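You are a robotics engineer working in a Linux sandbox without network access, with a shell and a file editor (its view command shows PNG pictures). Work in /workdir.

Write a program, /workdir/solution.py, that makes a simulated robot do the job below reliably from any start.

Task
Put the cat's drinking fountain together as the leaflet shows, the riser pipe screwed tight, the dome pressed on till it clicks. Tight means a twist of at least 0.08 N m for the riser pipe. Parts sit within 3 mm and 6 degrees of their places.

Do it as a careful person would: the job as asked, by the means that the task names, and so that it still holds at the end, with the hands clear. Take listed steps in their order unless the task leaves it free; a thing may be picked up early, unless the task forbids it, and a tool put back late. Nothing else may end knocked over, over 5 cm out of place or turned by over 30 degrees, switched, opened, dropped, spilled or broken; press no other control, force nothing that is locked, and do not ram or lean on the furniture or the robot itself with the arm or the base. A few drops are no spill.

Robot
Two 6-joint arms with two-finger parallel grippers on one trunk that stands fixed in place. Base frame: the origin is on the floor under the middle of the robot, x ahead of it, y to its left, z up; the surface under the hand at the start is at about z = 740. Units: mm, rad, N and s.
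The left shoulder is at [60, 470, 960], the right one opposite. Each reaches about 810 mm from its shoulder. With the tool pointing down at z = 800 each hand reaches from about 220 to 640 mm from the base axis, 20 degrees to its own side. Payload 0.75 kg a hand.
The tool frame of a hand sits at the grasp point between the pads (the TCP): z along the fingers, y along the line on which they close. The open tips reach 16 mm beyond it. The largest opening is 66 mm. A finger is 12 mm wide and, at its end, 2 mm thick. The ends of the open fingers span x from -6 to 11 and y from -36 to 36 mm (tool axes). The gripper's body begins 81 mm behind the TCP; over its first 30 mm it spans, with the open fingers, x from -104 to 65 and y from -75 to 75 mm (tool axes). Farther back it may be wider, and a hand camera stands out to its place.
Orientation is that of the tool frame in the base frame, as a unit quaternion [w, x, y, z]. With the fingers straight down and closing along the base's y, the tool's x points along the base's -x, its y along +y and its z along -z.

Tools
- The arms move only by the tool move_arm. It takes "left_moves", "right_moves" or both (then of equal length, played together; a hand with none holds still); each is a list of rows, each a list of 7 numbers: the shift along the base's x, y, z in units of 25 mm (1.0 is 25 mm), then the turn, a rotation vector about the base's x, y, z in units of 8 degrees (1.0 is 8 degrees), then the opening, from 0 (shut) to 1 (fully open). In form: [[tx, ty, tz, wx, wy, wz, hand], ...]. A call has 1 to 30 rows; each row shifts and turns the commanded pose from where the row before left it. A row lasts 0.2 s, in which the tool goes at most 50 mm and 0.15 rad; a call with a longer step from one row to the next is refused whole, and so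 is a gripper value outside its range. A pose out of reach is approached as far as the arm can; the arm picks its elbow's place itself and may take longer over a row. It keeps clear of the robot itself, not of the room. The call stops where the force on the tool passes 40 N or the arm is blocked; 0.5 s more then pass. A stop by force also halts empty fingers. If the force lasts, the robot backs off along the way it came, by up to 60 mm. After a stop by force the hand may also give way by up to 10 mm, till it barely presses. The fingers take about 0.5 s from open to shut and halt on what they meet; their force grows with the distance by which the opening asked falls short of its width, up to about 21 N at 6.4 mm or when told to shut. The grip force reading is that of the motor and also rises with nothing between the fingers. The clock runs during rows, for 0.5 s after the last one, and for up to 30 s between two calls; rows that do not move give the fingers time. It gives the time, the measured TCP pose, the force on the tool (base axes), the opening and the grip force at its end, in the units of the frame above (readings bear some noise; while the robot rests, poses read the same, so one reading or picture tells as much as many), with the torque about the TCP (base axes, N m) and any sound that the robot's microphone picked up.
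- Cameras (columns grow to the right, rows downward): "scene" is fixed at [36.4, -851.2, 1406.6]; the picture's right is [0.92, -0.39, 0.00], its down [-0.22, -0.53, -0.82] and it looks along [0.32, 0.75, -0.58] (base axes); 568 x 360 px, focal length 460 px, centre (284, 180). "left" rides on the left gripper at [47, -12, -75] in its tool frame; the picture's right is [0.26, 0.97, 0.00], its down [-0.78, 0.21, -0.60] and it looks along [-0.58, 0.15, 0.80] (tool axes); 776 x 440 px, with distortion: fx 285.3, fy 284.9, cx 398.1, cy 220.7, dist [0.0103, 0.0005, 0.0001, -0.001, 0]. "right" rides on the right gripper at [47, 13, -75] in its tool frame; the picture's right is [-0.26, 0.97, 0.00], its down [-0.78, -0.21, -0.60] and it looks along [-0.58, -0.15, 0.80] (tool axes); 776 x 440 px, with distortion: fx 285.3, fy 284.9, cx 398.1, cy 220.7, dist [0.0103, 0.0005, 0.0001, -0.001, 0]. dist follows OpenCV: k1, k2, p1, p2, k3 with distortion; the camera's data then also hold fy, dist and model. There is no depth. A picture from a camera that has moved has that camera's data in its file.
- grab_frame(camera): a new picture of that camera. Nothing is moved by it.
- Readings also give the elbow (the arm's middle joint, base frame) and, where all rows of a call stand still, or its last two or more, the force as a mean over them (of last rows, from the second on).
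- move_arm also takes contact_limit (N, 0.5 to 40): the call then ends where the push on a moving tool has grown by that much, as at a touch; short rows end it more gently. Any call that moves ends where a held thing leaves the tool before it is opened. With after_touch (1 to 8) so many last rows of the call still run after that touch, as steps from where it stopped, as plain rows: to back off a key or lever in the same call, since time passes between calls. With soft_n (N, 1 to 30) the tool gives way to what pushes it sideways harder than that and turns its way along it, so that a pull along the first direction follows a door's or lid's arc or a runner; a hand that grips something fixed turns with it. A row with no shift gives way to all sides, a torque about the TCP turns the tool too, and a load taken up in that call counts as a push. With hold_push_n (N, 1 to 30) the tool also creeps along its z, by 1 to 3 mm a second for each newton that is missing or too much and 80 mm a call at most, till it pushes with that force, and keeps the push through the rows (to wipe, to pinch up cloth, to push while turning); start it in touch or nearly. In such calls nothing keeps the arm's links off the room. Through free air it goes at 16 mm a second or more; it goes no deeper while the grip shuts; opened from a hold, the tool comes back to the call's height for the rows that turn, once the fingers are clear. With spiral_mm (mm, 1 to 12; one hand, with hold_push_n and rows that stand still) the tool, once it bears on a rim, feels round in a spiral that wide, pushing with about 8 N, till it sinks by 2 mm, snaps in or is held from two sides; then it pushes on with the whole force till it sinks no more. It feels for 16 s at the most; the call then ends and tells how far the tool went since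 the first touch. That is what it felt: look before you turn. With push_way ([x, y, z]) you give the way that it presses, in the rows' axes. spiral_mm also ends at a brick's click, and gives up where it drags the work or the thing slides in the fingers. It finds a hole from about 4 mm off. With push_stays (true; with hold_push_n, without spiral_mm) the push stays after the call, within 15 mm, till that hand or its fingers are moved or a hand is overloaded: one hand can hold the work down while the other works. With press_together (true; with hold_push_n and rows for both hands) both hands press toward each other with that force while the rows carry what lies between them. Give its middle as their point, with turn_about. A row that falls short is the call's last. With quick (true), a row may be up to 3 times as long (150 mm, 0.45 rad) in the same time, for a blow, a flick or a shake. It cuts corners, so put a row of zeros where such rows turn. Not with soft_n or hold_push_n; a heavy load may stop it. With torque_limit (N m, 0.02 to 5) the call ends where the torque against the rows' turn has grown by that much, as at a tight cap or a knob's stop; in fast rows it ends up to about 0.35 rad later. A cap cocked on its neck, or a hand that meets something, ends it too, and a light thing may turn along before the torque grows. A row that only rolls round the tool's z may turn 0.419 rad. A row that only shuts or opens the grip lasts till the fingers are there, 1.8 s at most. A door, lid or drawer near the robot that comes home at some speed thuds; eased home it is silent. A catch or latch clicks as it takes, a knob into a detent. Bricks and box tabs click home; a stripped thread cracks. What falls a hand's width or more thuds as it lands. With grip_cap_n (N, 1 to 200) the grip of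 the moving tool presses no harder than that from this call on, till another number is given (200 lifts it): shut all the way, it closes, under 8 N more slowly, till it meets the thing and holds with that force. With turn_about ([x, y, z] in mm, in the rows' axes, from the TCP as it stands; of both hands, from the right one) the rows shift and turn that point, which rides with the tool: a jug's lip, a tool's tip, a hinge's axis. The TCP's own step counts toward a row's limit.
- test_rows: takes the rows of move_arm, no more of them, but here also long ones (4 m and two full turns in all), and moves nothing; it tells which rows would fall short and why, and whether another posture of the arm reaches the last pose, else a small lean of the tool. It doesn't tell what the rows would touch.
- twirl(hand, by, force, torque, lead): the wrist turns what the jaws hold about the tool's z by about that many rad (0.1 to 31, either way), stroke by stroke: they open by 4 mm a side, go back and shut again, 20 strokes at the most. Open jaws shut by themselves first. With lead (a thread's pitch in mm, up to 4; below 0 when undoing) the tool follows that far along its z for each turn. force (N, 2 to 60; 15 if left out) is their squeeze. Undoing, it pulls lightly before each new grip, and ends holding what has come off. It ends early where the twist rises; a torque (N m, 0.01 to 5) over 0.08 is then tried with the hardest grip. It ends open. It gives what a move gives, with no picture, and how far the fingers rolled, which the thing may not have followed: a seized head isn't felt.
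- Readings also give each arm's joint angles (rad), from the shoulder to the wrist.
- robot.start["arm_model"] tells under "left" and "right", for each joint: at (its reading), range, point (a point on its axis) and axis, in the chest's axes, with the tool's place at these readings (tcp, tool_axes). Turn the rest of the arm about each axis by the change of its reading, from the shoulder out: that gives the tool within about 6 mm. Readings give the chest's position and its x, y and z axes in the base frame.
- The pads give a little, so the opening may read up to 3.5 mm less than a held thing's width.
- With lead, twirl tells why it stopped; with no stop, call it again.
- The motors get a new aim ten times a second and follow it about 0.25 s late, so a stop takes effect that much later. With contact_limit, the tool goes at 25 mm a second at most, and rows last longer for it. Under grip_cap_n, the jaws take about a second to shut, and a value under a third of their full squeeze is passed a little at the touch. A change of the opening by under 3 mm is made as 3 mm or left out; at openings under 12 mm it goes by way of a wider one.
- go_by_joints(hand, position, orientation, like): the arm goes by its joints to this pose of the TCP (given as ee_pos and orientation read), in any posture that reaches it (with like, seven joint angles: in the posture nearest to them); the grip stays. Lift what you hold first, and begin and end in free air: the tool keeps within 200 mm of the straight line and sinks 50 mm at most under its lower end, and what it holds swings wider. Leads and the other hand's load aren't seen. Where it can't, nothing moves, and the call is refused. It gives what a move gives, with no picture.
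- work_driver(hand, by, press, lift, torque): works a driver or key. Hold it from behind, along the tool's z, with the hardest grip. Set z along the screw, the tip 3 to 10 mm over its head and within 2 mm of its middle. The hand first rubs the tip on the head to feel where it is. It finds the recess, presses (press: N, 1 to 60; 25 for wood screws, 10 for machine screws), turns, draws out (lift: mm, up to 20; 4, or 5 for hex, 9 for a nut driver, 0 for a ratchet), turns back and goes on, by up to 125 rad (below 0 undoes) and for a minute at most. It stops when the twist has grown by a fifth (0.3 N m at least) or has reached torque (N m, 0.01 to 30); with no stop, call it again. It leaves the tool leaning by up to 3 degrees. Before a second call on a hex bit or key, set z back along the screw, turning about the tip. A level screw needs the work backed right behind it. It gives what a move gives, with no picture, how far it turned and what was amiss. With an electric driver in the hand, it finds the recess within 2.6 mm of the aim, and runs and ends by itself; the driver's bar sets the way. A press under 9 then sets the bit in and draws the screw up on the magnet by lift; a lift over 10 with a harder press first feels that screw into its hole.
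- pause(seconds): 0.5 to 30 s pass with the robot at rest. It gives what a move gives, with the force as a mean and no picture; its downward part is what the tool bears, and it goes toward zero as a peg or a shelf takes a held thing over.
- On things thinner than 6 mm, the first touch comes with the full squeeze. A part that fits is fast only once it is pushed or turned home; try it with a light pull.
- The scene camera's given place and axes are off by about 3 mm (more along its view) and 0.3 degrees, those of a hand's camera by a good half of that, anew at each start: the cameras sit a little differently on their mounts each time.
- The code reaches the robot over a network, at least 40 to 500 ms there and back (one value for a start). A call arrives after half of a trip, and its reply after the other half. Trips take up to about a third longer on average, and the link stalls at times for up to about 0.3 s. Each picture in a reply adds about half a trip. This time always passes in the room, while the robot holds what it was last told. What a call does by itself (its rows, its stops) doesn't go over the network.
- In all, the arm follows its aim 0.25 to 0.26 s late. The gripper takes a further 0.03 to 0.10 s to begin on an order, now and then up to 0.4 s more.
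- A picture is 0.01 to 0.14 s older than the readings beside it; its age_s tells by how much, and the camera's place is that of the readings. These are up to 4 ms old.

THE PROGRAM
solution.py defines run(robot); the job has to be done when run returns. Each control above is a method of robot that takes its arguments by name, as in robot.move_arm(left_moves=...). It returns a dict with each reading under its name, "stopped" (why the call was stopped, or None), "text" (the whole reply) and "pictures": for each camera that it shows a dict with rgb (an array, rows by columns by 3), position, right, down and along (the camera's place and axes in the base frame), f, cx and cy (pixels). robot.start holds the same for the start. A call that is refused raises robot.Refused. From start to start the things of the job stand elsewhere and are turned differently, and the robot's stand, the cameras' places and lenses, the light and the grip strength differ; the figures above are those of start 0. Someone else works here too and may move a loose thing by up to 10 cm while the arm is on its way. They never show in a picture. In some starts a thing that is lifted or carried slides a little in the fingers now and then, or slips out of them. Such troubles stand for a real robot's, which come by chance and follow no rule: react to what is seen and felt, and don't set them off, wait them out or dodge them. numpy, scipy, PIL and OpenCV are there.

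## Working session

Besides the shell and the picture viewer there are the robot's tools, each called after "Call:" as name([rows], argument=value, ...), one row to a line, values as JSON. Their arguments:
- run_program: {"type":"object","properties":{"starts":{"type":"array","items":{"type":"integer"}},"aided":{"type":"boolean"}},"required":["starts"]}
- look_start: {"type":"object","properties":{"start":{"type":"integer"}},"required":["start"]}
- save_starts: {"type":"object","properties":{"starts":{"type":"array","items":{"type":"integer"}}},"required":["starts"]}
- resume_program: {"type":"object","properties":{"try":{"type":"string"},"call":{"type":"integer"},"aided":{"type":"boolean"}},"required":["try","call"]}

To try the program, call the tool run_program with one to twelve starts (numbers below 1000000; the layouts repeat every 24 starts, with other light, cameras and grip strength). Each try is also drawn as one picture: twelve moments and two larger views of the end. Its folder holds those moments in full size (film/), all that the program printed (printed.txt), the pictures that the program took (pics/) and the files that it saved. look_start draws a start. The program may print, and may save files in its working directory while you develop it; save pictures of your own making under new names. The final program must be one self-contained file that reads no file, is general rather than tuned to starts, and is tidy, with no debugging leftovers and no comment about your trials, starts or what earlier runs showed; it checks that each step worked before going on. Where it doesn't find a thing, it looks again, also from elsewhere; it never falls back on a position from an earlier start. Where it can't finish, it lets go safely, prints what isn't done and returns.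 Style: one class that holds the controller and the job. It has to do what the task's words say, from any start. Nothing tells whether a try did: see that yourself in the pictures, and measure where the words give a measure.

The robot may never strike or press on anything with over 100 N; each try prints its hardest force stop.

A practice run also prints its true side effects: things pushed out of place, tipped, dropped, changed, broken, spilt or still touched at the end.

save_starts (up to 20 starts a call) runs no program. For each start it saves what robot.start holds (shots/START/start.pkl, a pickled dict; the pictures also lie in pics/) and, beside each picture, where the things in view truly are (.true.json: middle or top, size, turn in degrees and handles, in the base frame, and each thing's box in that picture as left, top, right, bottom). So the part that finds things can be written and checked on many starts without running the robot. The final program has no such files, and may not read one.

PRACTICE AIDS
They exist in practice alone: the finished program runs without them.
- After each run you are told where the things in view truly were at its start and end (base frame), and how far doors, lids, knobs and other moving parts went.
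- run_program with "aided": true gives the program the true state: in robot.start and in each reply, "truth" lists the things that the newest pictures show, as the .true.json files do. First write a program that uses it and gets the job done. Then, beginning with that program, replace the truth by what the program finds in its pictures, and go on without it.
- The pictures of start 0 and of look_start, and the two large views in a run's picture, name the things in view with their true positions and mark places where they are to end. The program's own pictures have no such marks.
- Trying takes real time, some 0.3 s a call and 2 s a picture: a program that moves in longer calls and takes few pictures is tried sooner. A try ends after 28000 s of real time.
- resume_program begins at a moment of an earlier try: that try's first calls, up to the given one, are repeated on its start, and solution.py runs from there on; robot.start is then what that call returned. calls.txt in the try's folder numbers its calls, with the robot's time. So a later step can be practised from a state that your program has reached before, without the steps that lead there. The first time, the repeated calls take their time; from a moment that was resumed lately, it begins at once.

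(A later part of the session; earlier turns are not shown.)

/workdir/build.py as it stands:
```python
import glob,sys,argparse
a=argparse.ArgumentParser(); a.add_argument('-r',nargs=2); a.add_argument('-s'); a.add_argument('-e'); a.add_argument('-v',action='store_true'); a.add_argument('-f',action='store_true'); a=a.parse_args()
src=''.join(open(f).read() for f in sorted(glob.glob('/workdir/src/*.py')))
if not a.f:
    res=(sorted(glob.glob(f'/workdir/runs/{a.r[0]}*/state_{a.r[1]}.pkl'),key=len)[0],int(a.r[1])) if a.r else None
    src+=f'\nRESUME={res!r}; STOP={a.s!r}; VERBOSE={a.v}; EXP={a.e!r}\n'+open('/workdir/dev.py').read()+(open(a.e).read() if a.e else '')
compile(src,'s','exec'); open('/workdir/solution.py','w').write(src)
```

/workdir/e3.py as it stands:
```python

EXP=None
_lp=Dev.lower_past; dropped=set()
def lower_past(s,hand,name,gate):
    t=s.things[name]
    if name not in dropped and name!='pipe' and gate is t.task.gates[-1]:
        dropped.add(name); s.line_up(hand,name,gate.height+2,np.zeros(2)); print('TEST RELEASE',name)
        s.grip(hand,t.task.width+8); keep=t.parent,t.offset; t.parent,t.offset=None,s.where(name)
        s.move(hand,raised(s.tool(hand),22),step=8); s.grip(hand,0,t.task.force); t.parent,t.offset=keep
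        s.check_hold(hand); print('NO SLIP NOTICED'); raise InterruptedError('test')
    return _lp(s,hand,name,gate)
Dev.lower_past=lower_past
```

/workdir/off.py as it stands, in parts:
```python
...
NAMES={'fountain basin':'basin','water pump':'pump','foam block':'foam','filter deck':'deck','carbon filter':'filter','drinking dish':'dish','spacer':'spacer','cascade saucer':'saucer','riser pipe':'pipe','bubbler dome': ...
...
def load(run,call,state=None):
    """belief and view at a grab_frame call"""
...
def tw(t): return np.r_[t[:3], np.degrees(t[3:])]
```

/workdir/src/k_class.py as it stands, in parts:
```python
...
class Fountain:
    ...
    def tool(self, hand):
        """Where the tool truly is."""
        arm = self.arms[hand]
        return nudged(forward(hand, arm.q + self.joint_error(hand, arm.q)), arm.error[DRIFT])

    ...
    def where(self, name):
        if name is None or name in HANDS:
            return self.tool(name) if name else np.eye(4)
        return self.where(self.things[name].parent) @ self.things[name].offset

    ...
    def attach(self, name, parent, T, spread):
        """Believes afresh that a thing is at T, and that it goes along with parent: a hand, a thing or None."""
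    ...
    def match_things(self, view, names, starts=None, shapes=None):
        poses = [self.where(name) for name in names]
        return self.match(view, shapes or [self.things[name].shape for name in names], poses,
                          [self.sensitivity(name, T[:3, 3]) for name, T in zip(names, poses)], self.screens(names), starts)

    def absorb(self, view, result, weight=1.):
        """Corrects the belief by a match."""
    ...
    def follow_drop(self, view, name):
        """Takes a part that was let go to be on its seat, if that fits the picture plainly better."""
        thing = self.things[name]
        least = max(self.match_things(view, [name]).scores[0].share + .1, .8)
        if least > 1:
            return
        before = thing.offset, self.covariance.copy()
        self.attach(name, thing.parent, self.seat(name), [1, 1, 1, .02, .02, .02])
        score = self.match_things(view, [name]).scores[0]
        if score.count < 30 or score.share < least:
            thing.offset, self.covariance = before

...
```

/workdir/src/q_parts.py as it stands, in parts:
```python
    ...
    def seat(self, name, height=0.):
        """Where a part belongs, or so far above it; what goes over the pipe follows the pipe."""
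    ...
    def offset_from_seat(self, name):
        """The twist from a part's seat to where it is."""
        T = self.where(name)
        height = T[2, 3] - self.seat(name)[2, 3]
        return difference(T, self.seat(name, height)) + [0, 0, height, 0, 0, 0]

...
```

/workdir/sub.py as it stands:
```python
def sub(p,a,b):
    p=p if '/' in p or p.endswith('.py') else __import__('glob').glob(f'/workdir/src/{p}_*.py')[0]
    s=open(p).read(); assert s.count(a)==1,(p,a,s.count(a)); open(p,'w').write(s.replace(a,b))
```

```bash
cd /workdir; python - <<'E'
import pickle
st,log=pickle.load(open('runs/056_start140/log.pkl','rb')); last=None
for n,name,k,e in log:
    if name=='grab_frame' and 80<n<330:
        t=[(x['name'][:4],[int(c) for c in x['centre']],x['tilt']) for x in e.get('truth',[]) if x['name'] in('water pump','foam block','riser pipe') and x['centre'][0]<380]
        if t!=last and t: print(n,t)
        last=t
E
sed -n '/=== put pipe/,/NOT SEEN pipe/p' runs/056_start140/log.txt | grep -v move_arm | cut -c1-150 | head -64
```

```text
83 [('wate', [308, -7, 766], 0)]
94 [('wate', [308, -7, 766], 0), ('foam', [334, -31, 790], 0)]
96 [('wate', [308, -7, 766], 0), ('foam', [334, -30, 767], 1)]
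103 [('wate', [308, -7, 766], 0), ('foam', [334, -30, 761], 0)]
124 [('wate', [308, -8, 766], 0), ('foam', [329, -38, 806], 1)]
126 [('wate', [308, -8, 766], 0), ('foam', [277, 18, 778], 8)]
130 [('wate', [308, -8, 766], 0), ('foam', [279, 16, 766], 18)]
135 [('wate', [308, -8, 766], 0), ('foam', [282, 17, 762], 9)]
140 [('wate', [308, -8, 766], 0), ('foam', [280, 16, 768], 21)]
145 [('wate', [308, -8, 766], 0), ('foam', [278, 19, 764], 35)]
150 [('wate', [309, -9, 767], 3), ('foam', [278, 14, 770], 48)]
155 [('wate', [308, -9, 766], 0), ('foam', [282, 15, 768], 23)]
160 [('wate', [310, -11, 771], 12), ('foam', [282, 15, 775], 35)]
165 [('wate', [308, -9, 766], 0), ('foam', [279, 14, 763], 9)]
170 [('wate', [308, -9, 766], 0), ('foam', [282, 14, 761], 0)]
185 [('wate', [308, -9, 766], 0), ('foam', [282, 14, 761], 0), ('foam', [335, -33, 788], 1)]
187 [('wate', [308, -9, 766], 0), ('foam', [282, 14, 761], 0), ('foam', [334, -31, 768], 1)]
189 [('wate', [308, -9, 766], 0), ('foam', [282, 14, 761], 0), ('foam', [334, -32, 768], 0)]
191 [('wate', [308, -9, 766], 0), ('foam', [282, 14, 761], 0), ('foam', [334, -32, 769], 0)]
193 [('wate', [308, -9, 766], 0), ('foam', [282, 14, 761], 0), ('foam', [334, -32, 768], 0)]
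200 [('wate', [308, -9, 766], 0), ('foam', [282, 14, 761], 0), ('foam', [334, -32, 761], 0)]
223 [('wate', [314, -1, 771], 63), ('foam', [283, 14, 761], 0), ('foam', [335, -31, 816], 0)]
225 [('wate', [314, -1, 771], 63), ('foam', [283, 14, 761], 0), ('foam', [334, -33, 789], 1)]
228 [('wate', [314, -1, 771], 63), ('foam', [283, 14, 761], 0), ('foam', [332, -33, 776], 11)]
233 [('wate', [314, -1, 771], 63), ('foam', [283, 14, 761], 0), ('foam', [333, -32, 761], 0)]
238 [('wate', [314, -1, 771], 63), ('foam', [283, 14, 761], 0), ('foam', [334, -32, 761], 0)]
250 [('wate', [314, -1, 771], 63), ('foam', [283, 14, 761], 0), ('foam', [334, -32, 761], 0), ('rise', [308, -7, 854], 0)]
252 [('wate', [314, -1, 771], 64), ('foam', [283, 14, 761], 0), ('foam', [334, -32, 761], 0), ('rise', [308, -7, 839], 0)]
254 [('wate', [314, -1, 771], 65), ('foam', [283, 14, 761], 0), ('foam', [334, -32, 761], 0), ('rise', [309, -5, 838], 3)]
257 [('wate', [314, -1, 771], 66), ('foam', [283, 14, 761], 0), ('foam', [334, -32, 761], 0), ('rise', [308, -8, 838], 0)]
259 [('wate', [314, -1, 771], 65), ('foam', [283, 14, 761], 0), ('foam', [334, -32, 761], 0), ('rise', [309, -4, 838], 5)]
262 [('wate', [315, 0, 772], 70), ('foam', [283, 14, 761], 0), ('foam', [334, -31, 761], 0), ('rise', [309, -6, 838], 1)]
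264 [('wate', [315, 0, 772], 74), ('foam', [283, 14, 761], 0), ('foam', [334, -31, 761], 0), ('rise', [310, -5, 839], 1)]
266 [('wate', [314, -1, 771], 66), ('foam', [283, 14, 761], 0), ('foam', [334, -31, 761], 0), ('rise', [307, -7, 838], 0)]
268 [('wate', [314, -2, 771], 66), ('foam', [283, 14, 761], 0), ('foam', [334, -31, 761], 0), ('rise', [309, -4, 838], 6)]
271 [('wate', [314, -2, 771], 66), ('foam', [283, 14, 761], 0), ('foam', [334, -31, 761], 0), ('rise', [307, -8, 837], 1)]
277 [('wate', [314, -2, 771], 66), ('foam', [283, 14, 761], 0), ('foam', [334, -31, 761], 0), ('rise', [307, -7, 837], 3)]
279 [('wate', [314, -2, 771], 67), ('foam', [283, 14, 761], 0), ('foam', [334, -31, 761], 0), ('rise', [309, -3, 837], 8)]
282 [('wate', [314, -2, 771], 67), ('foam', [283, 14, 761], 0), ('foam', [334, -31, 761], 0), ('rise', [307, -7, 837], 4)]
284 [('wate', [314, -2, 771], 67), ('foam', [283, 14, 761], 0), ('foam', [334, -31, 761], 0), ('rise', [309, -9, 837], 1)]
286 [('wate', [314, -2, 771], 68), ('foam', [283, 14, 761], 0), ('foam', [334, -31, 761], 0), ('rise', [309, -9, 837], 1)]
288 [('wate', [314, -2, 771], 67), ('foam', [283, 14, 761], 0), ('foam', [334, -31, 761], 0), ('rise', [309, -9, 837], 1)]
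293 [('wate', [314, -2, 771], 67), ('foam', [283, 14, 761], 0), ('foam', [334, -31, 761], 0), ('rise', [313, -11, 838], 2)]
295 [('wate', [314, -2, 771], 67), ('foam', [283, 14, 761], 0), ('foam', [334, -31, 761], 0), ('rise', [313, -12, 837], 2)]
297 [('wate', [314, -2, 771], 67), ('foam', [283, 14, 761], 0), ('foam', [334, -31, 761], 0), ('rise', [312, -12, 837], 1)]
299 [('wate', [314, -2, 770], 67), ('foam', [283, 14, 761], 0), ('foam', [334, -31, 761], 0), ('rise', [312, -12, 837], 1)]
301 [('wate', [314, -2, 770], 67), ('foam', [283, 14, 761], 0), ('foam', [334, -31, 761], 0), ('rise', [313, -7, 837], 7)]
304 [('wate', [313, -2, 770], 67), ('foam', [283, 14, 761], 0), ('foam', [334, -31, 761], 0), ('rise', [314, -7, 878], 7)]
309 [('wate', [313, -2, 770], 67), ('foam', [283, 14, 761], 0), ('foam', [334, -31, 761], 1), ('rise', [346, 0, 796], 75)]
=== put pipe at call 248, t 497.2
   [249] right at [311.5  -2.7 889.5] miss [ 0.3  0.  -1.2 -0.3  0.1 -0. ] gap 14.6 F [0.5, 0.3, 2.7] t 502.9 
   [250] right saw basin:122/0.88 deck:36/0.86 filter 2:50/0.98 pipe:75/0.97 foam 1:22/0.82 foam 2:23/0.83 S 12 cam [-0.1  0.5  0.7 -0.   0.  -0.1]
   [251] right at [311.8  -2.4 874.5] miss [ 0.2  1.4 -1.  -0.2  0.1 -0. ] gap 14.6 F [1.2, 2.5, 4.9] t 505.6 
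   [252] right saw basin:108/0.92 deck:35/0.86 filter 2:53/1.00 pipe:75/0.95 foam 1:23/0.87 foam 2:23/0.83 S 4 cam [-0.2  0.   0.3 -0.   0.   0. ]
      pipe off seat [ 0.5  1.2 13.4 -0.1  0.1  0. ]
   [253] right at [313.2   0.3 874.2] miss [ 1.6  4.1 13.5  1.3 -0.7  0.1] gap 14.6 F [0.8, 0.9, 14.4] t 508.6 
   [254] right saw basin:100/0.97 deck:33/0.85 filter 2:52/0.98 pipe:80/0.95 foam 1:23/0.87 foam 2:27/0.85 S 12 cam [-0.   0.   0.1 -0.  -0.  -0. ]
      pipe off seat [ 0.2  0.9 13.  -2.8  1.3  0.1]
   [255] right at [312.8  -0.  875.4] miss [-0.8 -0.4  0.1 -0.2  0.3 -0. ] gap 14.6 F [-1.5, -3.5, -3.6] t 510.9 
   [256] right at [311.4  -3.5 873.9] miss [-0.1  1.   3.3 -0.  -0.   0.2] gap 14.6 F [3.4, 7.8, 3.4] t 512.7 
   [257] right saw basin:101/0.88 filter 2:53/0.98 pipe:81/0.96 foam 1:23/0.91 foam 2:23/0.91 S 2 cam [ 0.  -0.1  0.2 -0.  -0.   0. ]
      pipe off seat [-0.4  0.5 12.5 -0.1  0.1  0.2]
   [258] right at [313.6   1.2 873.8] miss [ 2.5  5.7 12.9  1.8 -0.9 -0.1] gap 14.6 F [1.9, 3.7, 15.5] t 515.7 
   [259] right saw basin:133/0.73 filter 2:52/0.98 pipe:89/0.96 foam 1:23/0.87 foam 2:28/0.75 S 3 cam [-0.1  0.1 -0.   0.   0.   0. ]
      pipe off seat [-0.6  0.1 12.8 -5.1  2.7  0.3]
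   [260] right at [313.7   1.8 876.1] miss [-0.3  0.6  1.3 -0.1  0.1 -0. ] gap 14.6 F [-2.7, -3.7, -2.2] t 518.2 
   [261] right at [311.8  -3.7 874.3] miss [ 0.6  2.2  3.9  0.5 -0.1 -0.4] gap 14.6 F [1.8, 5.3, 4.6] t 520.1 
   [262] right saw basin:72/0.97 filter 2:44/0.93 pipe:90/0.91 foam 1:24/0.92 foam 2:23/0.91 S 1 cam [ 0.  -0.   0.2  0.  -0.   0. ]
      pipe off seat [ 1.3  2.9 12.9  0.3  0.1 -0.2]
   [263] right at [312.9  -3.1 874.9] miss [ 1.9  2.7  4.3  0.8 -0.4 -0.2] gap 14.6 F [2.6, 4.3, 8.0] t 522.2 
   [264] right saw basin:73/0.96 filter 2:45/0.91 pipe:90/0.91 foam 1:24/0.88 foam 2:23/0.91 S 1 cam [-0.   0.1  0.1  0.   0.   0. ]
      pipe off seat [ 2.6  4.5 13.2  0.8 -0.3  0. ]
   [265] right at [310.4  -5.1 873.6] miss [-0.6  0.7  3.1  0.1 -0.   0.1] gap 14.6 F [2.8, 2.4, 11.0] t 524.5 
   [266] right saw basin:107/0.78 filter 2:47/0.91 pipe:91/0.93 foam 1:24/0.88 foam 2:23/0.91 S 2 cam [ 0. -0.  0. -0. -0. -0.]
      pipe off seat [-0.7  0.9 12.1 -0.5  0.3  0.3]
   [267] right at [313.2   0.5 872.7] miss [ 2.4  6.4 12.   1.8 -0.9  0.1] gap 14.6 F [0.8, 4.4, 16.3] t 527.6 
   [268] right saw basin:60/0.80 filter 2:46/0.93 pipe:100/0.93 foam 1:21/0.90 foam 2:22/0.91 S 2 cam [-0.1  0.1  0.2  0.   0.   0. ]
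      pipe off seat [-1.5 -0.2 12.8 -5.8  3.1  0.1]
   [269] right at [313.    0.6 872.7] miss [-0.1  0.3 -0.8  0.2  0.1 -0. ] gap 14.6 F [-2.3, -2.0, 1.9] t 530.1 
   [270] right at [308.9  -7.3 872.3] miss [-0.9  0.9  3.1  0.4 -0.1 -0.1] gap 14.6 F [1.0, 5.0, 5.2] t 532.1 
   [271] right saw basin:62/1.00 filter 2:31/0.77 pipe:103/0.96 foam 1:20/0.85 foam 2:21/0.90 S 3 cam [-0.1 -0.2  0.3  0.   0.   0. ]
      pipe off seat [-1.9 -0.8 12.1 -0.7  0.5 -0.2]
   [272] right at [308.9  -7.2 872.4] miss [-0.7  1.   3.1  0.2 -0.3  0.5] gap 14.6 F [1.1, 2.7, 5.9] t 534.3 
   [273] right saw basin:65/1.00 pipe:104/0.94 foam 1:20/0.85 foam 2:21/0.90 S 4 cam [-0.1 -0.2  0.2 -0.   0.  -0. ]
      pipe off seat [-1.7 -0.9 12.1 -1.2  0.5  0.4]
   [274] right at [309.   -7.4 872.3] miss [-0.4  1.1  3.   0.4 -0.1 -0.3] gap 14.6 F [1.7, 3.2, 7.2] t 536.5 
   [275] right saw basin:72/0.99 pipe:106/0.95 foam 1:18/0.89 foam 2:20/0.90 S 6 cam [-0.1 -0.   0.2  0.   0.   0. ]
      pipe off seat [-1.9 -1.1 12.1 -1.3  1.  -0.3]
   [276] right at [309.4  -6.7 872.1] miss [ 0.2  2.1  2.8  0.4 -0.3  0.3] gap 14.6 F [0.5, 3.8, 6.8] t 538.8 
   [277] right saw basin:75/0.97 pipe:110/0.94 foam 1:18/0.83 foam 2:19/0.84 S 16 cam [-0.  -0.   0.1  0.   0.  -0. ]
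      pipe off seat [-2.  -1.4 12.2 -2.4  1.2  0.3]
   [278] right at [312.1  -2.  871.2] miss [ 3.5  7.2 11.9  2.  -1.2 -0.2] gap 14.6 F [0.9, 3.2, 14.6] t 541.7 
   [279] right saw basin:87/0.99 pipe:97/0.86 S 1 cam [-0.2 -0.1 -0.  -0.   0.  -0. ]
      pipe off seat [-2.9 -2.7 13.  -8.2  4.4 -0.3]
   [280] right at [311.4  -1.9 870.9] miss [-0.4 -0.2 -1.2  0.   0.1  0.2] gap 14.6 F [-1.2, -2.6, 0.0] t 544.1 
   [281] right at [308.1  -8.6 870. ] miss [ 0.4  1.1  2.3  0.4 -0.8  0.1] gap 14.6 F [0.9, 1.8, 6.1] t 546.5 
   [282] right saw basin:97/0.99 pipe:97/0.80 S 16 cam [-0.2 -0.1  0.2  0.   0.   0. ]
      pipe off seat [-1.6 -1.3 11.2 -2.9  0.8  0.5]
   [283] right at [309.9 -11.8 870.8] miss [ 1.5 -1.2  3.3  0.2  0.2 -0.3] gap 14.6 F [2.3, 4.5, -0.3] t 549.3 
   [284] right saw basin:93/1.00 pipe:95/0.83 S 2 cam [-0.1  0.2  0.2  0.   0.   0. ]
      pipe off seat [-0.  -1.7 12.1 -1.1  1.  -0.4]
   [285] right at [309.9 -11.7 871. ] miss [-4.9 -9.2 -7.5 -4.3  3.1  0. ] gap 14.6 F [1.7, 2.2, 3.4] t 551.3 STOPPED
   [286] right saw basin:94/1.00 pipe:94/0.83 S 2 cam [-0.1  0.2  0.2  0.   0.   0. ]
      pipe off seat [-0.1 -2.  12.2 -1.3  1.  -0.4]
   [287] right at [309.7 -12.  870.8] miss [-6.8 -7.3 -6.9 -4.5  3.8  0.7] gap 14.6 F [0.4, 2.0, 4.2] t 553.5 STOPPED
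   [288] right saw basin:94/1.00 pipe:94/0.84 S 2 cam [-0.   0.2  0.4  0.   0.   0. ]
      pipe off seat [-0.4 -2.5 12.1 -1.6  1.3 -0.3]
   [289] right at [310.1 -12.7 870.3] miss [-7.5 -6.1  3.6 -4.2  4.5  0.9] gap 14.6 F [-0.1, 0.8, 2.7] t 555.4 STOPPED
   [290] right saw basin:93/1.00 pipe:96/0.82 S 2 cam [ 0.1  0.   0.5  0.  -0.  -0. ]
      pipe off seat [-0.7 -3.1 11.9 -1.8  2.  -0.5]
   [291] right at [312.  -13.5 870.9] miss [ 1.4  0.5  0.6  0.9  0.8 -0.5] gap 14.6 F [-0.2, 1.2, -2.1] t 557.9 
   [292] right at [314.6 -14.5 870.8] miss [-3.7 -4.6 -3.9 -2.8  5.7 -0. ] gap 14.6 F [-0.7, 0.6, 0.6] t 559.2 STOPPED
   [293] right saw basin:94/1.00 pipe:95/0.87 S 3 cam [ 0.1 -0.6  0.1 -0.1 -0.1 -0.1]
```

```bash
cd /workdir; cat > t45.py <<'E'
from off import *
for run,name,calls in (('056_start124','foam 1',(76,78)),('056_start124','foam 2',(145,147,152)),('056_start131','foam 1',(148,150)),('056_start131','foam 2',(209,211)),('056_start140','foam 1',(103,)),('056_start140','foam 2',(200,202)),('056_start124','spacer',(444,)),('056_start131','dish',(489,))):
    for c in calls:
        f,v=load(run,c); s0=f.match_things(v,[name]).scores[0]; m=f.offset_from_seat(name)
        ts=[t for t in f.truth if NAMES.get(t['name'])==name.split()[0]]; t=min(ts,key=lambda t:np.hypot(*(f.where(name)[:2,3]-t['centre'][:2]))) if ts else None
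        f.attach(name,f.things[name].parent,f.seat(name),[1,1,1,.02,.02,.02]); r=f.match_things(v,[name]); s=r.scores[0]; f.absorb(v,r)
        print(run,name,c,f'as believed {s0.count}/{s0.share:.2f} z {m[2]:.0f}; at seat {s.count}/{s.share:.2f}',tw(f.offset_from_seat(name)),'truth',t and (t['foot_top_z'][0],t['tilt']),'tool z',round(f.tool(v.hand)[2,3]))
E
OMP_NUM_THREADS=1 python t45.py; sed -n '/\[200\] NOT SEEN/,/=== put foam 2 at call 223/p' runs/056_start140/log.txt | cut -c1-170; sed -n '/TEST RELEASE foam 1/,/=== put foam 1 at call 124/p' runs/056_start140/log.txt | grep -E 'saw|off seat|plan' | cut -c1-170
```

```text
056_start124 foam 1 76 as believed 45/0.38 z 36; at seat 26/0.96 [-0.1  0.2 -0.1 -0.  -0.  -0. ] truth (746.0, 0) tool z 884
056_start124 foam 1 78 as believed 36/0.44 z 36; at seat 21/0.95 [-0.3  0.1  0.1  0.  -0.2 -0.1] truth (746.0, 0) tool z 925
056_start124 foam 2 145 as believed 45/0.33 z 34; at seat 24/1.00 [-0.2 -0.1 -0.5 -0.  -0.2 -0. ] truth (746.0, 0) tool z 884
056_start124 foam 2 147 as believed 36/0.36 z 34; at seat 20/1.00 [-0.1 -0.3 -0.2  0.2 -0.1  0.1] truth (746.0, 0) tool z 924
056_start124 foam 2 152 as believed 55/0.36 z 34; at seat 29/0.97 [-0.1 -0.5 -0.1  0.2 -0.   0.4] truth (746.0, 0) tool z 855
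056_start131 foam 1 148 as believed 46/0.39 z 35; at seat 27/0.89 [-0.1 -0.2 -0.2  0.  -0.2 -0.1] truth (746.0, 0) tool z 885
056_start131 foam 1 150 as believed 36/0.39 z 35; at seat 22/0.91 [-0.6  0.1 -0.1 -0.1 -0.4 -0.3] truth (746.0, 0) tool z 926
056_start131 foam 2 209 as believed 46/0.37 z 36; at seat 25/0.96 [-0.5  0.1 -0.   0.1 -0.2 -0.2] truth (746.0, 0) tool z 884
056_start131 foam 2 211 as believed 37/0.41 z 36; at seat 21/0.95 [-0.5 -0.  -0.1  0.  -0.3 -0.2] truth (746.0, 0) tool z 925
056_start140 foam 1 103 as believed 47/0.40 z 32; at seat 26/0.96 [ 0.4  0.3  0.1 -0.1  0.2  0. ] truth (746.0, 0) tool z 876
056_start140 foam 2 200 as believed 45/0.04 z 36; at seat 25/0.96 [ 0.2 -0.3 -0.1  0.3  0.  -0. ] truth (746.0, 0) tool z 887
056_start140 foam 2 202 as believed 36/0.03 z 36; at seat 20/0.95 [ 0.1 -0.4 -0.1  0.2  0.1 -0.1] truth (746.0, 0) tool z 930
056_start124 spacer 444 as believed 113/0.18 z 71; at seat 38/0.74 [-0.2  0.1 -0.4  0.1  0.   0. ] truth (822.0, 0) tool z 982
056_start131 dish 489 as believed 370/0.23 z 33; at seat 348/0.80 [ 0.2  0.3 -0.5  0.4 -0.4 -0. ] truth (796.0, 0) tool z 928
   [200] NOT SEEN foam 2
   [201] left at [330.9 -18.7 928.4] miss [-0.1  0.   1.7 -0.  -0.1 -0.1] gap 66.1 F [4.8, -7.9, 0.1] t 403.3 
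   [202] left saw basin:157/0.63 deck:181/0.86 saucer:27/0.89 filter 2:56/0.98 pump:68/1.00 S 2 cam [ 0.2  0.   0.1  0.  -0.   0. ]
   [202] NOT SEEN foam 2
   [203] test_rows None ['right hand would fall short: row 8, 9, 10, 11, 12, 13 (row 8: the arm would meet the other arm; short by 18.0 mm and 0.105 rad; no clear posture
   [204] test_rows None ['right hand would fall short: row 8, 9, 10, 11, 12, 13 (row 8: the arm would meet the other arm; short by 18.0 mm and 0.105 rad; no clear posture
   plan foam 2 right cost 26 lean 0.0 seat [34.5  0.   6. ] 3.14 room 21.5 5.1
   [205] left at [289.4 399.  995.6] miss [-0.4 -0.8  5.8 -0.2 -1.  -0.1] gap 66.1 F [4.6, -1.8, 1.0] t 408.5 
   [206] right at [340.8 -36.9 902.5] miss [ 1.3 -4.3 -0.6  0.4 -0.4 -0.4] gap 65.9 F [-0.5, 0.0, 2.6] t 412.7 
   [207] right saw basin:122/0.76 saucer:57/0.93 pump:65/0.86 S 4 cam [ 0.2  0.1  0.8 -0.1 -0.   0. ]
   plan foam 2 right cost 26 lean 0.0 seat [34.5  0.   6. ] 3.14 room 21.5 5.1
   [211] right at [329.5 -27.9 856.5] miss [-3.   2.2 -0.4 -0.   0.5  0.2] gap 65.9 F [0.3, 0.3, 2.3] t 422.6 
   [212] right saw basin:164/0.76 deck:18/1.00 foam 1:23/1.00 pump:84/0.88 S 11 cam [-0.9  0.2  0.4  0.   0.1 -0. ]
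   [212] right saw foam 2:54/0.61 S 11 cam [-0.1  0.   0.1 -0.  -0.   0. ]
   [213] right at [337.8 -31.1 824.9] miss [-0.5 -0.7 -0.8 -0.   0.3  0.2] gap 48.8 F [-0.9, -0.5, 1.8] t 425.2 
   [214] right saw basin:146/0.79 foam 1:23/1.00 foam 2:37/1.00 pump:107/0.95 S 8 cam [ 0.3 -0.3  0.3 -0.   0.   0. ]
   [217] right at [337.9 -28.2 778.2] miss [-1.7  3.7  1.5  0.1 -0.5  0.7] gap 48.8 F [0.4, 0.0, 1.1] t 444.6 
   [218] right at [338.7 -34.  775.5] miss [-0.6 -1.9 -1.6 -0.3  0.2 -0.1] gap 48.8 F [5.7, 8.2, -3.9] t 446.1 
   [219] right at [340.6 -31.2 777.5] miss [ 1.3  0.8  0.2  0.3 -0.2 -0.1] gap 48.8 F [-2.2, -1.3, -2.6] t 447.6 
   [220] right grip 0 gap 28.1 7.3
   [221] right at [340.9 -30.8 803.4] miss [ 0.2  0.3  0.2 -0.1  0.1 -0.2] gap 25.9 F [0.5, 0.6, -3.9] t 451.7 
   [222] right at [340.8 -31.1 833.2] miss [-0.1 -0.3 -0.1 -0.1  0.   0. ] gap 25.9 F [-0.9, 1.1, -3.9] t 453.7 
   [223] right saw basin:101/0.78 foam 2:41/0.90 S 6 cam [ 0.6 -0.1  0.8  0.  -0.   0. ]
      truth pump [314.0, -1.0, 771.0] [746.0, 797.0] -44.0 63 err [-3.7 -5.7  0.5] 2.8
      truth foam 1 [283.0, 14.0, 761.0] [746.0, 776.0] 138.0 0 err [ 0.7  2.5 -0.2] 1.1
      truth foam 2 [335.0, -31.0, 816.0] [801.0, 831.0] -42.0 0 err [2.  3.2 1.6] 0.4
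=== put foam 2 at call 223, t 453.7
      foam 1 off seat [-1.4  1.2 31.8 -0.1  0.1  0.1]
   [103] left saw basin:124/0.73 deck:65/0.77 saucer:25/0.88 foam 2:33/1.00 pump:86/0.74 S 3 cam [ 0.1  0.1  0.3  0.   0.  -0. ]
   [103] left saw foam 1:34/0.62 S 8 cam [ 0. -0.  0.  0. -0.  0.]
      foam 1 off seat [-9.1  3.3 30.8 -0.4 -1.6  0.1]
   [105] left saw basin:145/0.83 deck:148/0.86 saucer:27/0.85 filter 2:53/0.98 foam 2:29/1.00 pump:68/0.97 S 2 cam [ 0.  -0.1  0.3  0.   0.   0. ]
   [105] left saw foam 1:27/0.63 S 1 cam [-0. -0. -0. -0.  0. -0.]
      foam 1 off seat [-8.4  3.6 30.9 -0.7 -1.  -0.2]
   plan foam 1 right cost 25 lean 0.0 seat [-34.5   0.    6. ] 0.0 room 14.3 5.4
   [110] right saw basin:163/0.96 filter 1:45/1.00 filter 2:94/1.00 foam 2:30/1.00 pump:67/0.72 S 5 cam [-0.7 -0.4  0.8  0.   0.1 -0.1]
   plan foam 1 right cost 25 lean 0.0 seat [-34.5   0.    6. ] 0.0 room 14.3 5.4
   [114] right saw basin:207/0.63 foam 2:19/1.00 pump:82/0.88 S 6 cam [-0.5  0.  -0.5 -0.  -0.1  0.1]
   [114] right saw foam 1:54/0.72 S 3 cam [-0.  0.  0. -0. -0.  0.]
   plan foam 1 right cost 26 lean 0.0 seat [-34.5   0.    6. ] 0.0 room 19.4 5.2
   [116] right saw basin:176/0.73 foam 2:15/1.00 pump:89/0.90 S 3 cam [ 0.3 -0.2  0.1 -0.  -0.   0. ]
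   [116] right saw foam 1:51/0.57 S 9 cam [-0.1 -0.   0.   0.   0.  -0. ]
   [118] right saw basin:121/0.68 pump:114/0.89 S 2 cam [-0.1 -0.5  0.1 -0.  -0.  -0. ]
   [118] right saw foam 1:67/0.64 S 8 cam [-0.  -0.   0.1  0.  -0.  -0. ]
   [124] right saw basin:171/0.80 pump:39/0.97 S 1 cam [ 0.   0.1  0.3 -0.  -0.   0. ]
   [124] right saw foam 1:39/0.85 S 1 cam [ 0.  0.  0. -0.  0.  0.]
```

```bash
cd /workdir; python - <<'E'
from sub import sub
sub('k','if score.count < 30 or score.share < least:','if score.count < 16 or score.share < least:')
E
OMP_NUM_THREADS=1 timeout 560 python t42.py 043 044 045 046 047 048 056 2>&1 | tail -50 | cut -c1-170; python build.py -e e3.py
```

```text
41 786 views
045_start90 356 spacer 0.74->0.96/45 [ 0.3 -0.4 -0.7  0.  -0.1  0.1] -> [ 0.2 -0.1 -0.5 -0.3  0.1  0.1] truth (822.0, 0)
056_start124 54 pump 0.55->0.90/84 [ 2.6 -3.4 37.1 -0.9 -0.5  0.2] -> [ 0.1  0.3  0.4  0.7  0.5 -0.4] truth (746.0, 0)
056_start124 76 foam 1 0.38->0.96/26 [ 1.2 -1.8 36.1 -0.9 -0.4 -0.7] -> [-0.1  0.2 -0.1 -0.  -0.  -0. ] truth (746.0, 0)
056_start124 78 foam 1 0.44->0.95/21 [ 1.2 -1.8 36.1 -0.9 -0.4 -0.7] -> [-0.3  0.1  0.1  0.  -0.2 -0.1] truth (746.0, 0)
056_start124 85 foam 1 0.44->0.91/23 [  1.2  -1.8  36.1  -0.9   1.4 179.3] -> [ 0.   0.  -0.1 -0.   0.  -0.1] truth (746.0, 0)
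056_start124 91 foam 1 0.38->0.93/30 [  1.2  -1.8  36.1  -0.9   1.4 179.3] -> [-0.5 -0.5 -0.3  0.3 -0.3  0.1] truth (746.0, 0)
056_start124 145 foam 2 0.33->1.00/24 [ 0.  -2.2 33.8 -0.1 -0.1  0. ] -> [-0.2 -0.1 -0.5 -0.  -0.2 -0. ] truth (746.0, 0)
056_start124 147 foam 2 0.36->1.00/20 [ 0.  -2.2 33.8 -0.1 -0.1  0. ] -> [-0.1 -0.3 -0.2  0.2 -0.1  0.1] truth (746.0, 0)
056_start124 150 foam 2 0.45->1.00/22 [ 0.  -2.2 33.8 -0.1 -0.1  0. ] -> [-0.  -0.  -0.1  0.   0.  -0. ] truth (746.0, 0)
056_start124 152 foam 2 0.36->0.97/29 [ 0.  -2.2 33.8 -0.1 -0.1  0. ] -> [-0.1 -0.5 -0.1  0.2 -0.   0.4] truth (746.0, 0)
056_start124 303 deck 0.22->1.00/252 [-0.2  0.3 43.8 -0.  -0.1 -0.1] -> [-0.3 -0.2  0.1  0.5 -0.2  0. ] truth (782.0, 0)
056_start124 325 filter 1 0.17->1.00/160 [-0.2 -3.2 31.7 -0.5  0.  -0.2] -> [ 0.4 -1.8  2.  -2.7  0.6  0.3] truth (786.0, 3)
056_start124 380 filter 2 0.14->1.00/158 [ 1.5 -0.7 31.9 -0.4 -0.3  0.1] -> [ 0.3 -0.2  0.6 -1.5  0.2 -0.3] truth (786.0, 2)
056_start124 420 dish 0.09->0.80/309 [ 1.8  3.3 32.6  0.1 -0.1 -0.1] -> [ 0.2  0.1  0.2 -0.3  0.   0.7] truth (796.0, 0)
056_start124 450 spacer 0.47->0.87/38 [-11.8 -16.2  62.5   7.   -6.8   1.8] -> [-0.2  0.6 -0.6 -0.   0.4  0. ] truth (822.0, 0)
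056_start124 507 saucer 0.12->0.97/119 [-0.3 -0.8 44.9 -0.1 -0.1  0. ] -> [-0.1 -0.5  0.4  0.5  0.1 -0. ] truth (844.0, 0)
056_start124 531 dome 0.51->1.00/57 [-2.1 -0.5 31.  -0.5  0.5  0.2] -> [ 0.2  0.   0.5 -0.1  0.1 -0. ] truth (864.0, 0)
056_start131 89 pump 0.39->0.82/87 [-1.1 -2.7 35.1 -0.4  0.1  0.2] -> [ 1.1  2.1 -0.2 -2.   2.   0.2] truth (746.0, 13)
056_start131 148 foam 1 0.39->0.89/27 [-0.  -3.  35.4 -0.5  0.1  0.5] -> [-0.1 -0.2 -0.2  0.  -0.2 -0.1] truth (746.0, 0)
056_start131 150 foam 1 0.39->0.91/22 [-0.  -3.  35.4 -0.5  0.1  0.5] -> [-0.6  0.1 -0.1 -0.1 -0.4 -0.3] truth (746.0, 0)
056_start131 159 foam 1 0.19->1.00/31 [-4.2 -7.2 33.5  2.2 -2.7  0.4] -> [ 0.5 -0.1 -0.3 -0.1  0.2  0.1] truth (746.0, 0)
056_start131 209 foam 2 0.37->0.96/25 [ 0.6 -0.7 35.7 -0.   0.2  0.2] -> [-0.5  0.1 -0.   0.1 -0.2 -0.2] truth (746.0, 0)
056_start131 211 foam 2 0.41->0.95/21 [ 0.6 -0.7 35.7 -0.   0.2  0.2] -> [-0.5 -0.  -0.1  0.  -0.3 -0.2] truth (746.0, 0)
056_start131 213 foam 2 0.44->0.96/23 [   0.6   -0.7   35.7   -0.4    0.4 -179.8] -> [-0.   0.  -0.1 -0.  -0.1 -0.1] truth (746.0, 0)
056_start131 216 foam 2 0.36->0.90/31 [   0.6   -0.7   35.7   -0.4    0.4 -179.8] -> [ 0.  -0.5 -0.1  0.3  0.  -0.4] truth (746.0, 0)
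056_start131 374 deck 0.23->0.97/366 [ 1.4  1.7 44.5  0.1 -0.2  0.2] -> [0.4 0.  0.3 0.2 0.2 0.4] truth (782.0, 0)
056_start131 402 filter 1 0.08->0.91/124 [-1.1 -2.4 30.4 -0.   0.3  0. ] -> [-0.7  0.1  1.7 -0.5 -0.1  0.1] truth (789.0, 1)
056_start131 428 filter 2 0.17->0.99/159 [ 2.4 -2.4 31.8 -0.2 -0.2  0.1] -> [ 0.5  0.6  1.5  2.1 -2.2  0.2] truth (786.0, 6)
056_start131 491 dish 0.25->0.82/332 [-0.3  0.4 32.5  0.7 -0.2 -0.1] -> [ 0.4  0.  -0.7  0.3 -0.6 -0.1] truth (796.0, 0)
056_start131 521 spacer 0.15->0.89/36 [ 0.7  0.4 65.4  0.3 -0.3  0.2] -> [ 0.  -0.  -0.4  0.2  0.1 -0. ] truth (822.0, 0)
056_start131 545 saucer 0.13->0.97/118 [-1.2 -0.6 46.4  0.   0.1  0. ] -> [-0.5  0.1  0.6 -0.4 -0.2 -0. ] truth (844.0, 0)
056_start131 573 dome 0.24->0.95/55 [ 0.4  2.4 39.6  0.6 -0.9  0.2] -> [-0.5 -0.1  0.4 -0.   0.2  0. ] truth (864.0, 0)
056_start140 83 pump 0.44->0.85/86 [-0.2  1.  31.3  0.4  0.   0.3] -> [-0.5 -0.1  1.  -0.5 -0.4 -0. ] truth (746.0, 0)
056_start140 103 foam 1 0.40->0.96/26 [-1.4  1.2 31.8 -0.1  0.1  0.1] -> [ 0.4  0.3  0.1 -0.1  0.2  0. ] truth (746.0, 0)
056_start140 105 foam 1 0.63->1.00/21 [-9.1  3.3 30.8 -0.4 -1.6  0.1] -> [ 0.7  0.4  0.  -0.2  0.3 -0.1] truth (746.0, 0)
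056_start140 170 foam 1 0.48->1.00/29 [ 2.2 -1.5 -2.8 -0.2 -0.5  0.4] -> [-0.1  0.1  0.  -0.2 -0.   0.1] truth (746.0, 0)
056_start140 200 foam 2 0.04->0.96/25 [ 0.5 -3.7 35.8 -1.  -0.8 -0.1] -> [ 0.2 -0.3 -0.1  0.3  0.  -0. ] truth (746.0, 0)
056_start140 202 foam 2 0.03->0.95/20 [ 0.6 -3.7 35.8 -1.  -0.8 -0.1] -> [ 0.1 -0.4 -0.1  0.2  0.1 -0.1] truth (746.0, 0)
056_start140 207 foam 2 0.45->1.00/23 [  0.6  -3.7  35.8  -1.1   1.8 179.9] -> [-0.1  0.  -0.2  0.  -0.1 -0. ] truth (746.0, 0)
056_start140 212 foam 2 0.61->1.00/29 [  0.6  -3.7  35.8  -1.1   1.8 179.9] -> [ 1.  -0.2 -0.2  0.1  0.6 -0.1] truth (746.0, 0)
056_start140 214 foam 2 0.44->1.00/37 [  3.8  -3.4  34.9   2.3   0.3 179.8] -> [-0.2 -0.   0.3 -0.3  0.1 -0.2] truth (746.0, 0)
```

Call:
run_program(starts=[140,126,135], aided=true)

```text
start 140: the program ran to its end; ended at 491 s after 272 calls; force stops 0; side effects: none; picture: runs/057_start140/film.png
truly, at the start (base frame, mm): fountain basin middle [526.0, -66.0, 771.0], turned -77.0 degrees; water pump middle [477.0, 124.0, 764.0], turned -83.0 degrees; foam block middle [422.0, 164.0, 759.0], turned -143.0 degrees; foam block middle [409.0, 107.0, 759.0], turned -85.0 degrees; filter deck middle [596.0, 205.0, 752.0], turned -91.0 degrees; carbon filter middle [445.0, 300.0, 751.0], turned -94.0 degrees; carbon filter middle [445.0, 223.0, 751.0], turned -88.0 degrees; drinking dish middle [610.0, -388.0, 757.0], turned -93.0 degrees; spacer middle [251.0, -370.0, 751.0], turned -150.0 degrees; cascade saucer middle [461.0, -309.0, 753.0], turned -93.0 degrees; riser pipe middle [432.0, -402.0, 791.0], turned -93.0 degrees; bubbler dome middle [450.0, -473.0, 755.0], turned -93.0 degrees; dish tray middle [545.0, -385.0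, 749.0], turned -93.0 degrees; filter tray middle [528.0, 206.0, 745.0], turned -91.0 degrees
truly, at the end (base frame, mm): fountain basin middle [306.0, -9.0, 771.0], turned -37.0 degrees; water pump middle [306.0, -9.0, 766.0], turned -36.0 degrees; foam block middle [334.0, -29.0, 761.0], turned 143.0 degrees; foam block middle [265.0, 22.0, 762.0], turned 143.0 degrees; filter deck middle [596.0, 205.0, 752.0], turned -91.0 degrees; carbon filter middle [445.0, 300.0, 751.0], turned -94.0 degrees; carbon filter middle [445.0, 223.0, 751.0], turned -88.0 degrees; drinking dish middle [610.0, -388.0, 757.0], turned -93.0 degrees; spacer middle [251.0, -370.0, 751.0], turned -150.0 degrees; cascade saucer middle [461.0, -309.0, 753.0], turned -93.0 degrees; riser pipe middle [432.0, -402.0, 791.0], turned -93.0 degrees; bubbler dome middle [450.0, -473.0, 755.0], turned -93.0 degrees; dish tray middle [545.0, -385.0, 749.0], turned -93.0 degrees; filter tray middle [528.0, 206.0, 745.0], turned -91.0 degrees
done up to ['foam 1']

start 126: the program ran to its end; ended at 1028 s after 502 calls; force stops 0; side effects: none; picture: runs/057_start126/film.png
truly, at the start (base frame, mm): fountain basin middle [482.0, 11.0, 771.0], turned 0.0 degrees; water pump middle [485.0, 174.0, 764.0], turned -82.0 degrees; foam block middle [329.0, 179.0, 755.0], turned -5.0 degrees; foam block middle [417.0, 157.0, 759.0], turned -84.0 degrees; filter deck middle [603.0, 257.0, 752.0], turned -90.0 degrees; carbon filter middle [452.0, 350.0, 751.0], turned -93.0 degrees; carbon filter middle [452.0, 273.0, 751.0], turned -87.0 degrees; drinking dish middle [600.0, -323.0, 757.0], turned -90.0 degrees; spacer middle [222.0, -290.0, 751.0], turned -90.0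 degrees; cascade saucer middle [448.0, -251.0, 753.0], turned -90.0 degrees; riser pipe middle [423.0, -345.0, 791.0], turned -90.0 degrees; bubbler dome middle [445.0, -415.0, 755.0], turned -90.0 degrees; dish tray middle [535.0, -323.0, 749.0], turned -90.0 degrees; filter tray middle [535.0, 257.0, 745.0], turned -90.0 degrees
truly, at the end (base frame, mm): fountain basin middle [324.0, -3.0, 771.0], turned 2.0 degrees; filter deck middle [324.0, -3.0, 790.0], turned -178.0 degrees; carbon filter middle [379.0, -1.0, 794.0], turned -178.0 degrees; carbon filter middle [269.0, -5.0, 794.0], turned -178.0 degrees; drinking dish middle [324.0, -2.0, 809.0], turned 2.0 degrees; cascade saucer middle [323.0, -4.0, 853.0], turned -51.0 degrees; riser pipe middle [324.0, -3.0, 826.0], turned 121.0 degrees; bubbler dome middle [324.0, -3.0, 874.0], turned -92.0 degrees; dish tray middle [535.0, -323.0, 749.0], turned -90.0 degrees; filter tray middle [535.0, 257.0, 745.0], turned -90.0 degrees
done up to ['dome']

start 135: the program ran to its end; ended at 331 s after 204 calls; force stops 0; side effects: none; picture: runs/057_start135/film.png
truly, at the start (base frame, mm): fountain basin middle [522.0, 12.0, 771.0], turned -177.0 degrees; water pump middle [485.0, 224.0, 764.0], turned -82.0 degrees; foam block middle [311.0, 284.0, 755.0], turned -5.0 degrees; foam block middle [417.0, 207.0, 759.0], turned -84.0 degrees; filter deck middle [603.0, 307.0, 752.0], turned -90.0 degrees; carbon filter middle [370.0, 467.0, 747.0], turned -73.0 degrees; carbon filter middle [452.0, 323.0, 751.0], turned -87.0 degrees; drinking dish middle [600.0, -273.0, 757.0], turned -90.0 degrees; cascade saucer middle [448.0, -201.0, 753.0], turned -90.0 degrees; riser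 pipe middle [423.0, -295.0, 791.0], turned -90.0 degrees; bubbler dome middle [445.0, -365.0, 755.0], turned -90.0 degrees; filter tray middle [535.0, 307.0, 745.0], turned -90.0 degrees
truly, at the end (base frame, mm): fountain basin middle [334.0, 5.0, 771.0], turned -177.0 degrees; water pump middle [334.0, 6.0, 771.0], turned 3.0 degrees; foam block middle [296.0, 3.0, 765.0], turned -177.0 degrees; foam block middle [368.0, 8.0, 767.0], turned 3.0 degrees; filter deck middle [603.0, 307.0, 752.0], turned -90.0 degrees; carbon filter middle [370.0, 467.0, 747.0], turned -73.0 degrees; carbon filter middle [452.0, 323.0, 751.0], turned -87.0 degrees; drinking dish middle [600.0, -273.0, 757.0], turned -90.0 degrees; spacer middle [483.0, -303.0, 755.0], turned -90.0 degrees; cascade saucer middle [448.0, -201.0, 753.0], turned -90.0 degrees; riser pipe middle [423.0, -295.0, 791.0], turned -90.0 degrees; bubbler dome middle [445.0, -365.0, 755.0], turned -90.0 degrees; filter tray middle [535.0, 307.0, 745.0], turned -90.0 degrees; dish tray middle [535.0, -273.0, 749.0], turned -90.0 degrees
done up to ['foam 1']
```

```bash
cd /workdir; export OMP_NUM_THREADS=1; python build.py -f; python lint.py | tail -20; md5sum solution.py; ls runs | tail -20; cat e3.py
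```

```text
long make_shapes 56
long fit 36
['SAG = np.array([0, 2.3, 1.8, 7, 7, 0]) / 1000               # rad per N m of weight', 'COMPLIANCE = np.array([9, 9.5, 10, 7, 25, 73]) / 1000       # rad per N m in the force readings', 'SLACK = np.array([4.5, 12, 9, 2.7, 2.4, 6.5]) / 1000        # lead of the command at which a joint slips', 'SCATTER = np.array([2.5, 3, 5, 3, 4, 4]) / 1000             # how far from its aim a joint comes to rest', "# An arm's error: joint offsets, their give under load, the camera's mount, and a rest that depends on the posture.", 'FIRST_WEIGHT, FAR_WEIGHT = .03, .1      # what a first sighting, and a later one from afar, count for', "PITCH, TIGHT, BEARING = 1.5, .08, 2.5   # the pipe's thread in mm, its least twist in N m, the push on it in N", "PAD = np.array([3.8, 0, 10.])           # where the fingers grip, in the tool's axes"]
cf57f96b8d75254a0ae76ebd49d387f4  solution.py
052_start135
052_start136
052_start137
052_start138
052_start139
052_start140
052_start141
052_start142
052_start143
052_start144
052_start145
053_start140
054_start140
055_start140
056_start124
056_start131
056_start140
057_start126
057_start135
057_start140

EXP=None
_lp=Dev.lower_past; dropped=set()
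def lower_past(s,hand,name,gate):
    t=s.things[name]
    if name not in dropped and name!='pipe' and gate is t.task.gates[-1]:
        dropped.add(name); s.line_up(hand,name,gate.height+2,np.zeros(2)); print('TEST RELEASE',name)
        s.grip(hand,t.task.width+8); keep=t.parent,t.offset; t.parent,t.offset=None,s.where(name)
        s.move(hand,raised(s.tool(hand),22),step=8); s.grip(hand,0,t.task.force); t.parent,t.offset=keep
        s.check_hold(hand); print('NO SLIP NOTICED'); raise InterruptedError('test')
    return _lp(s,hand,name,gate)
Dev.lower_past=lower_past
```

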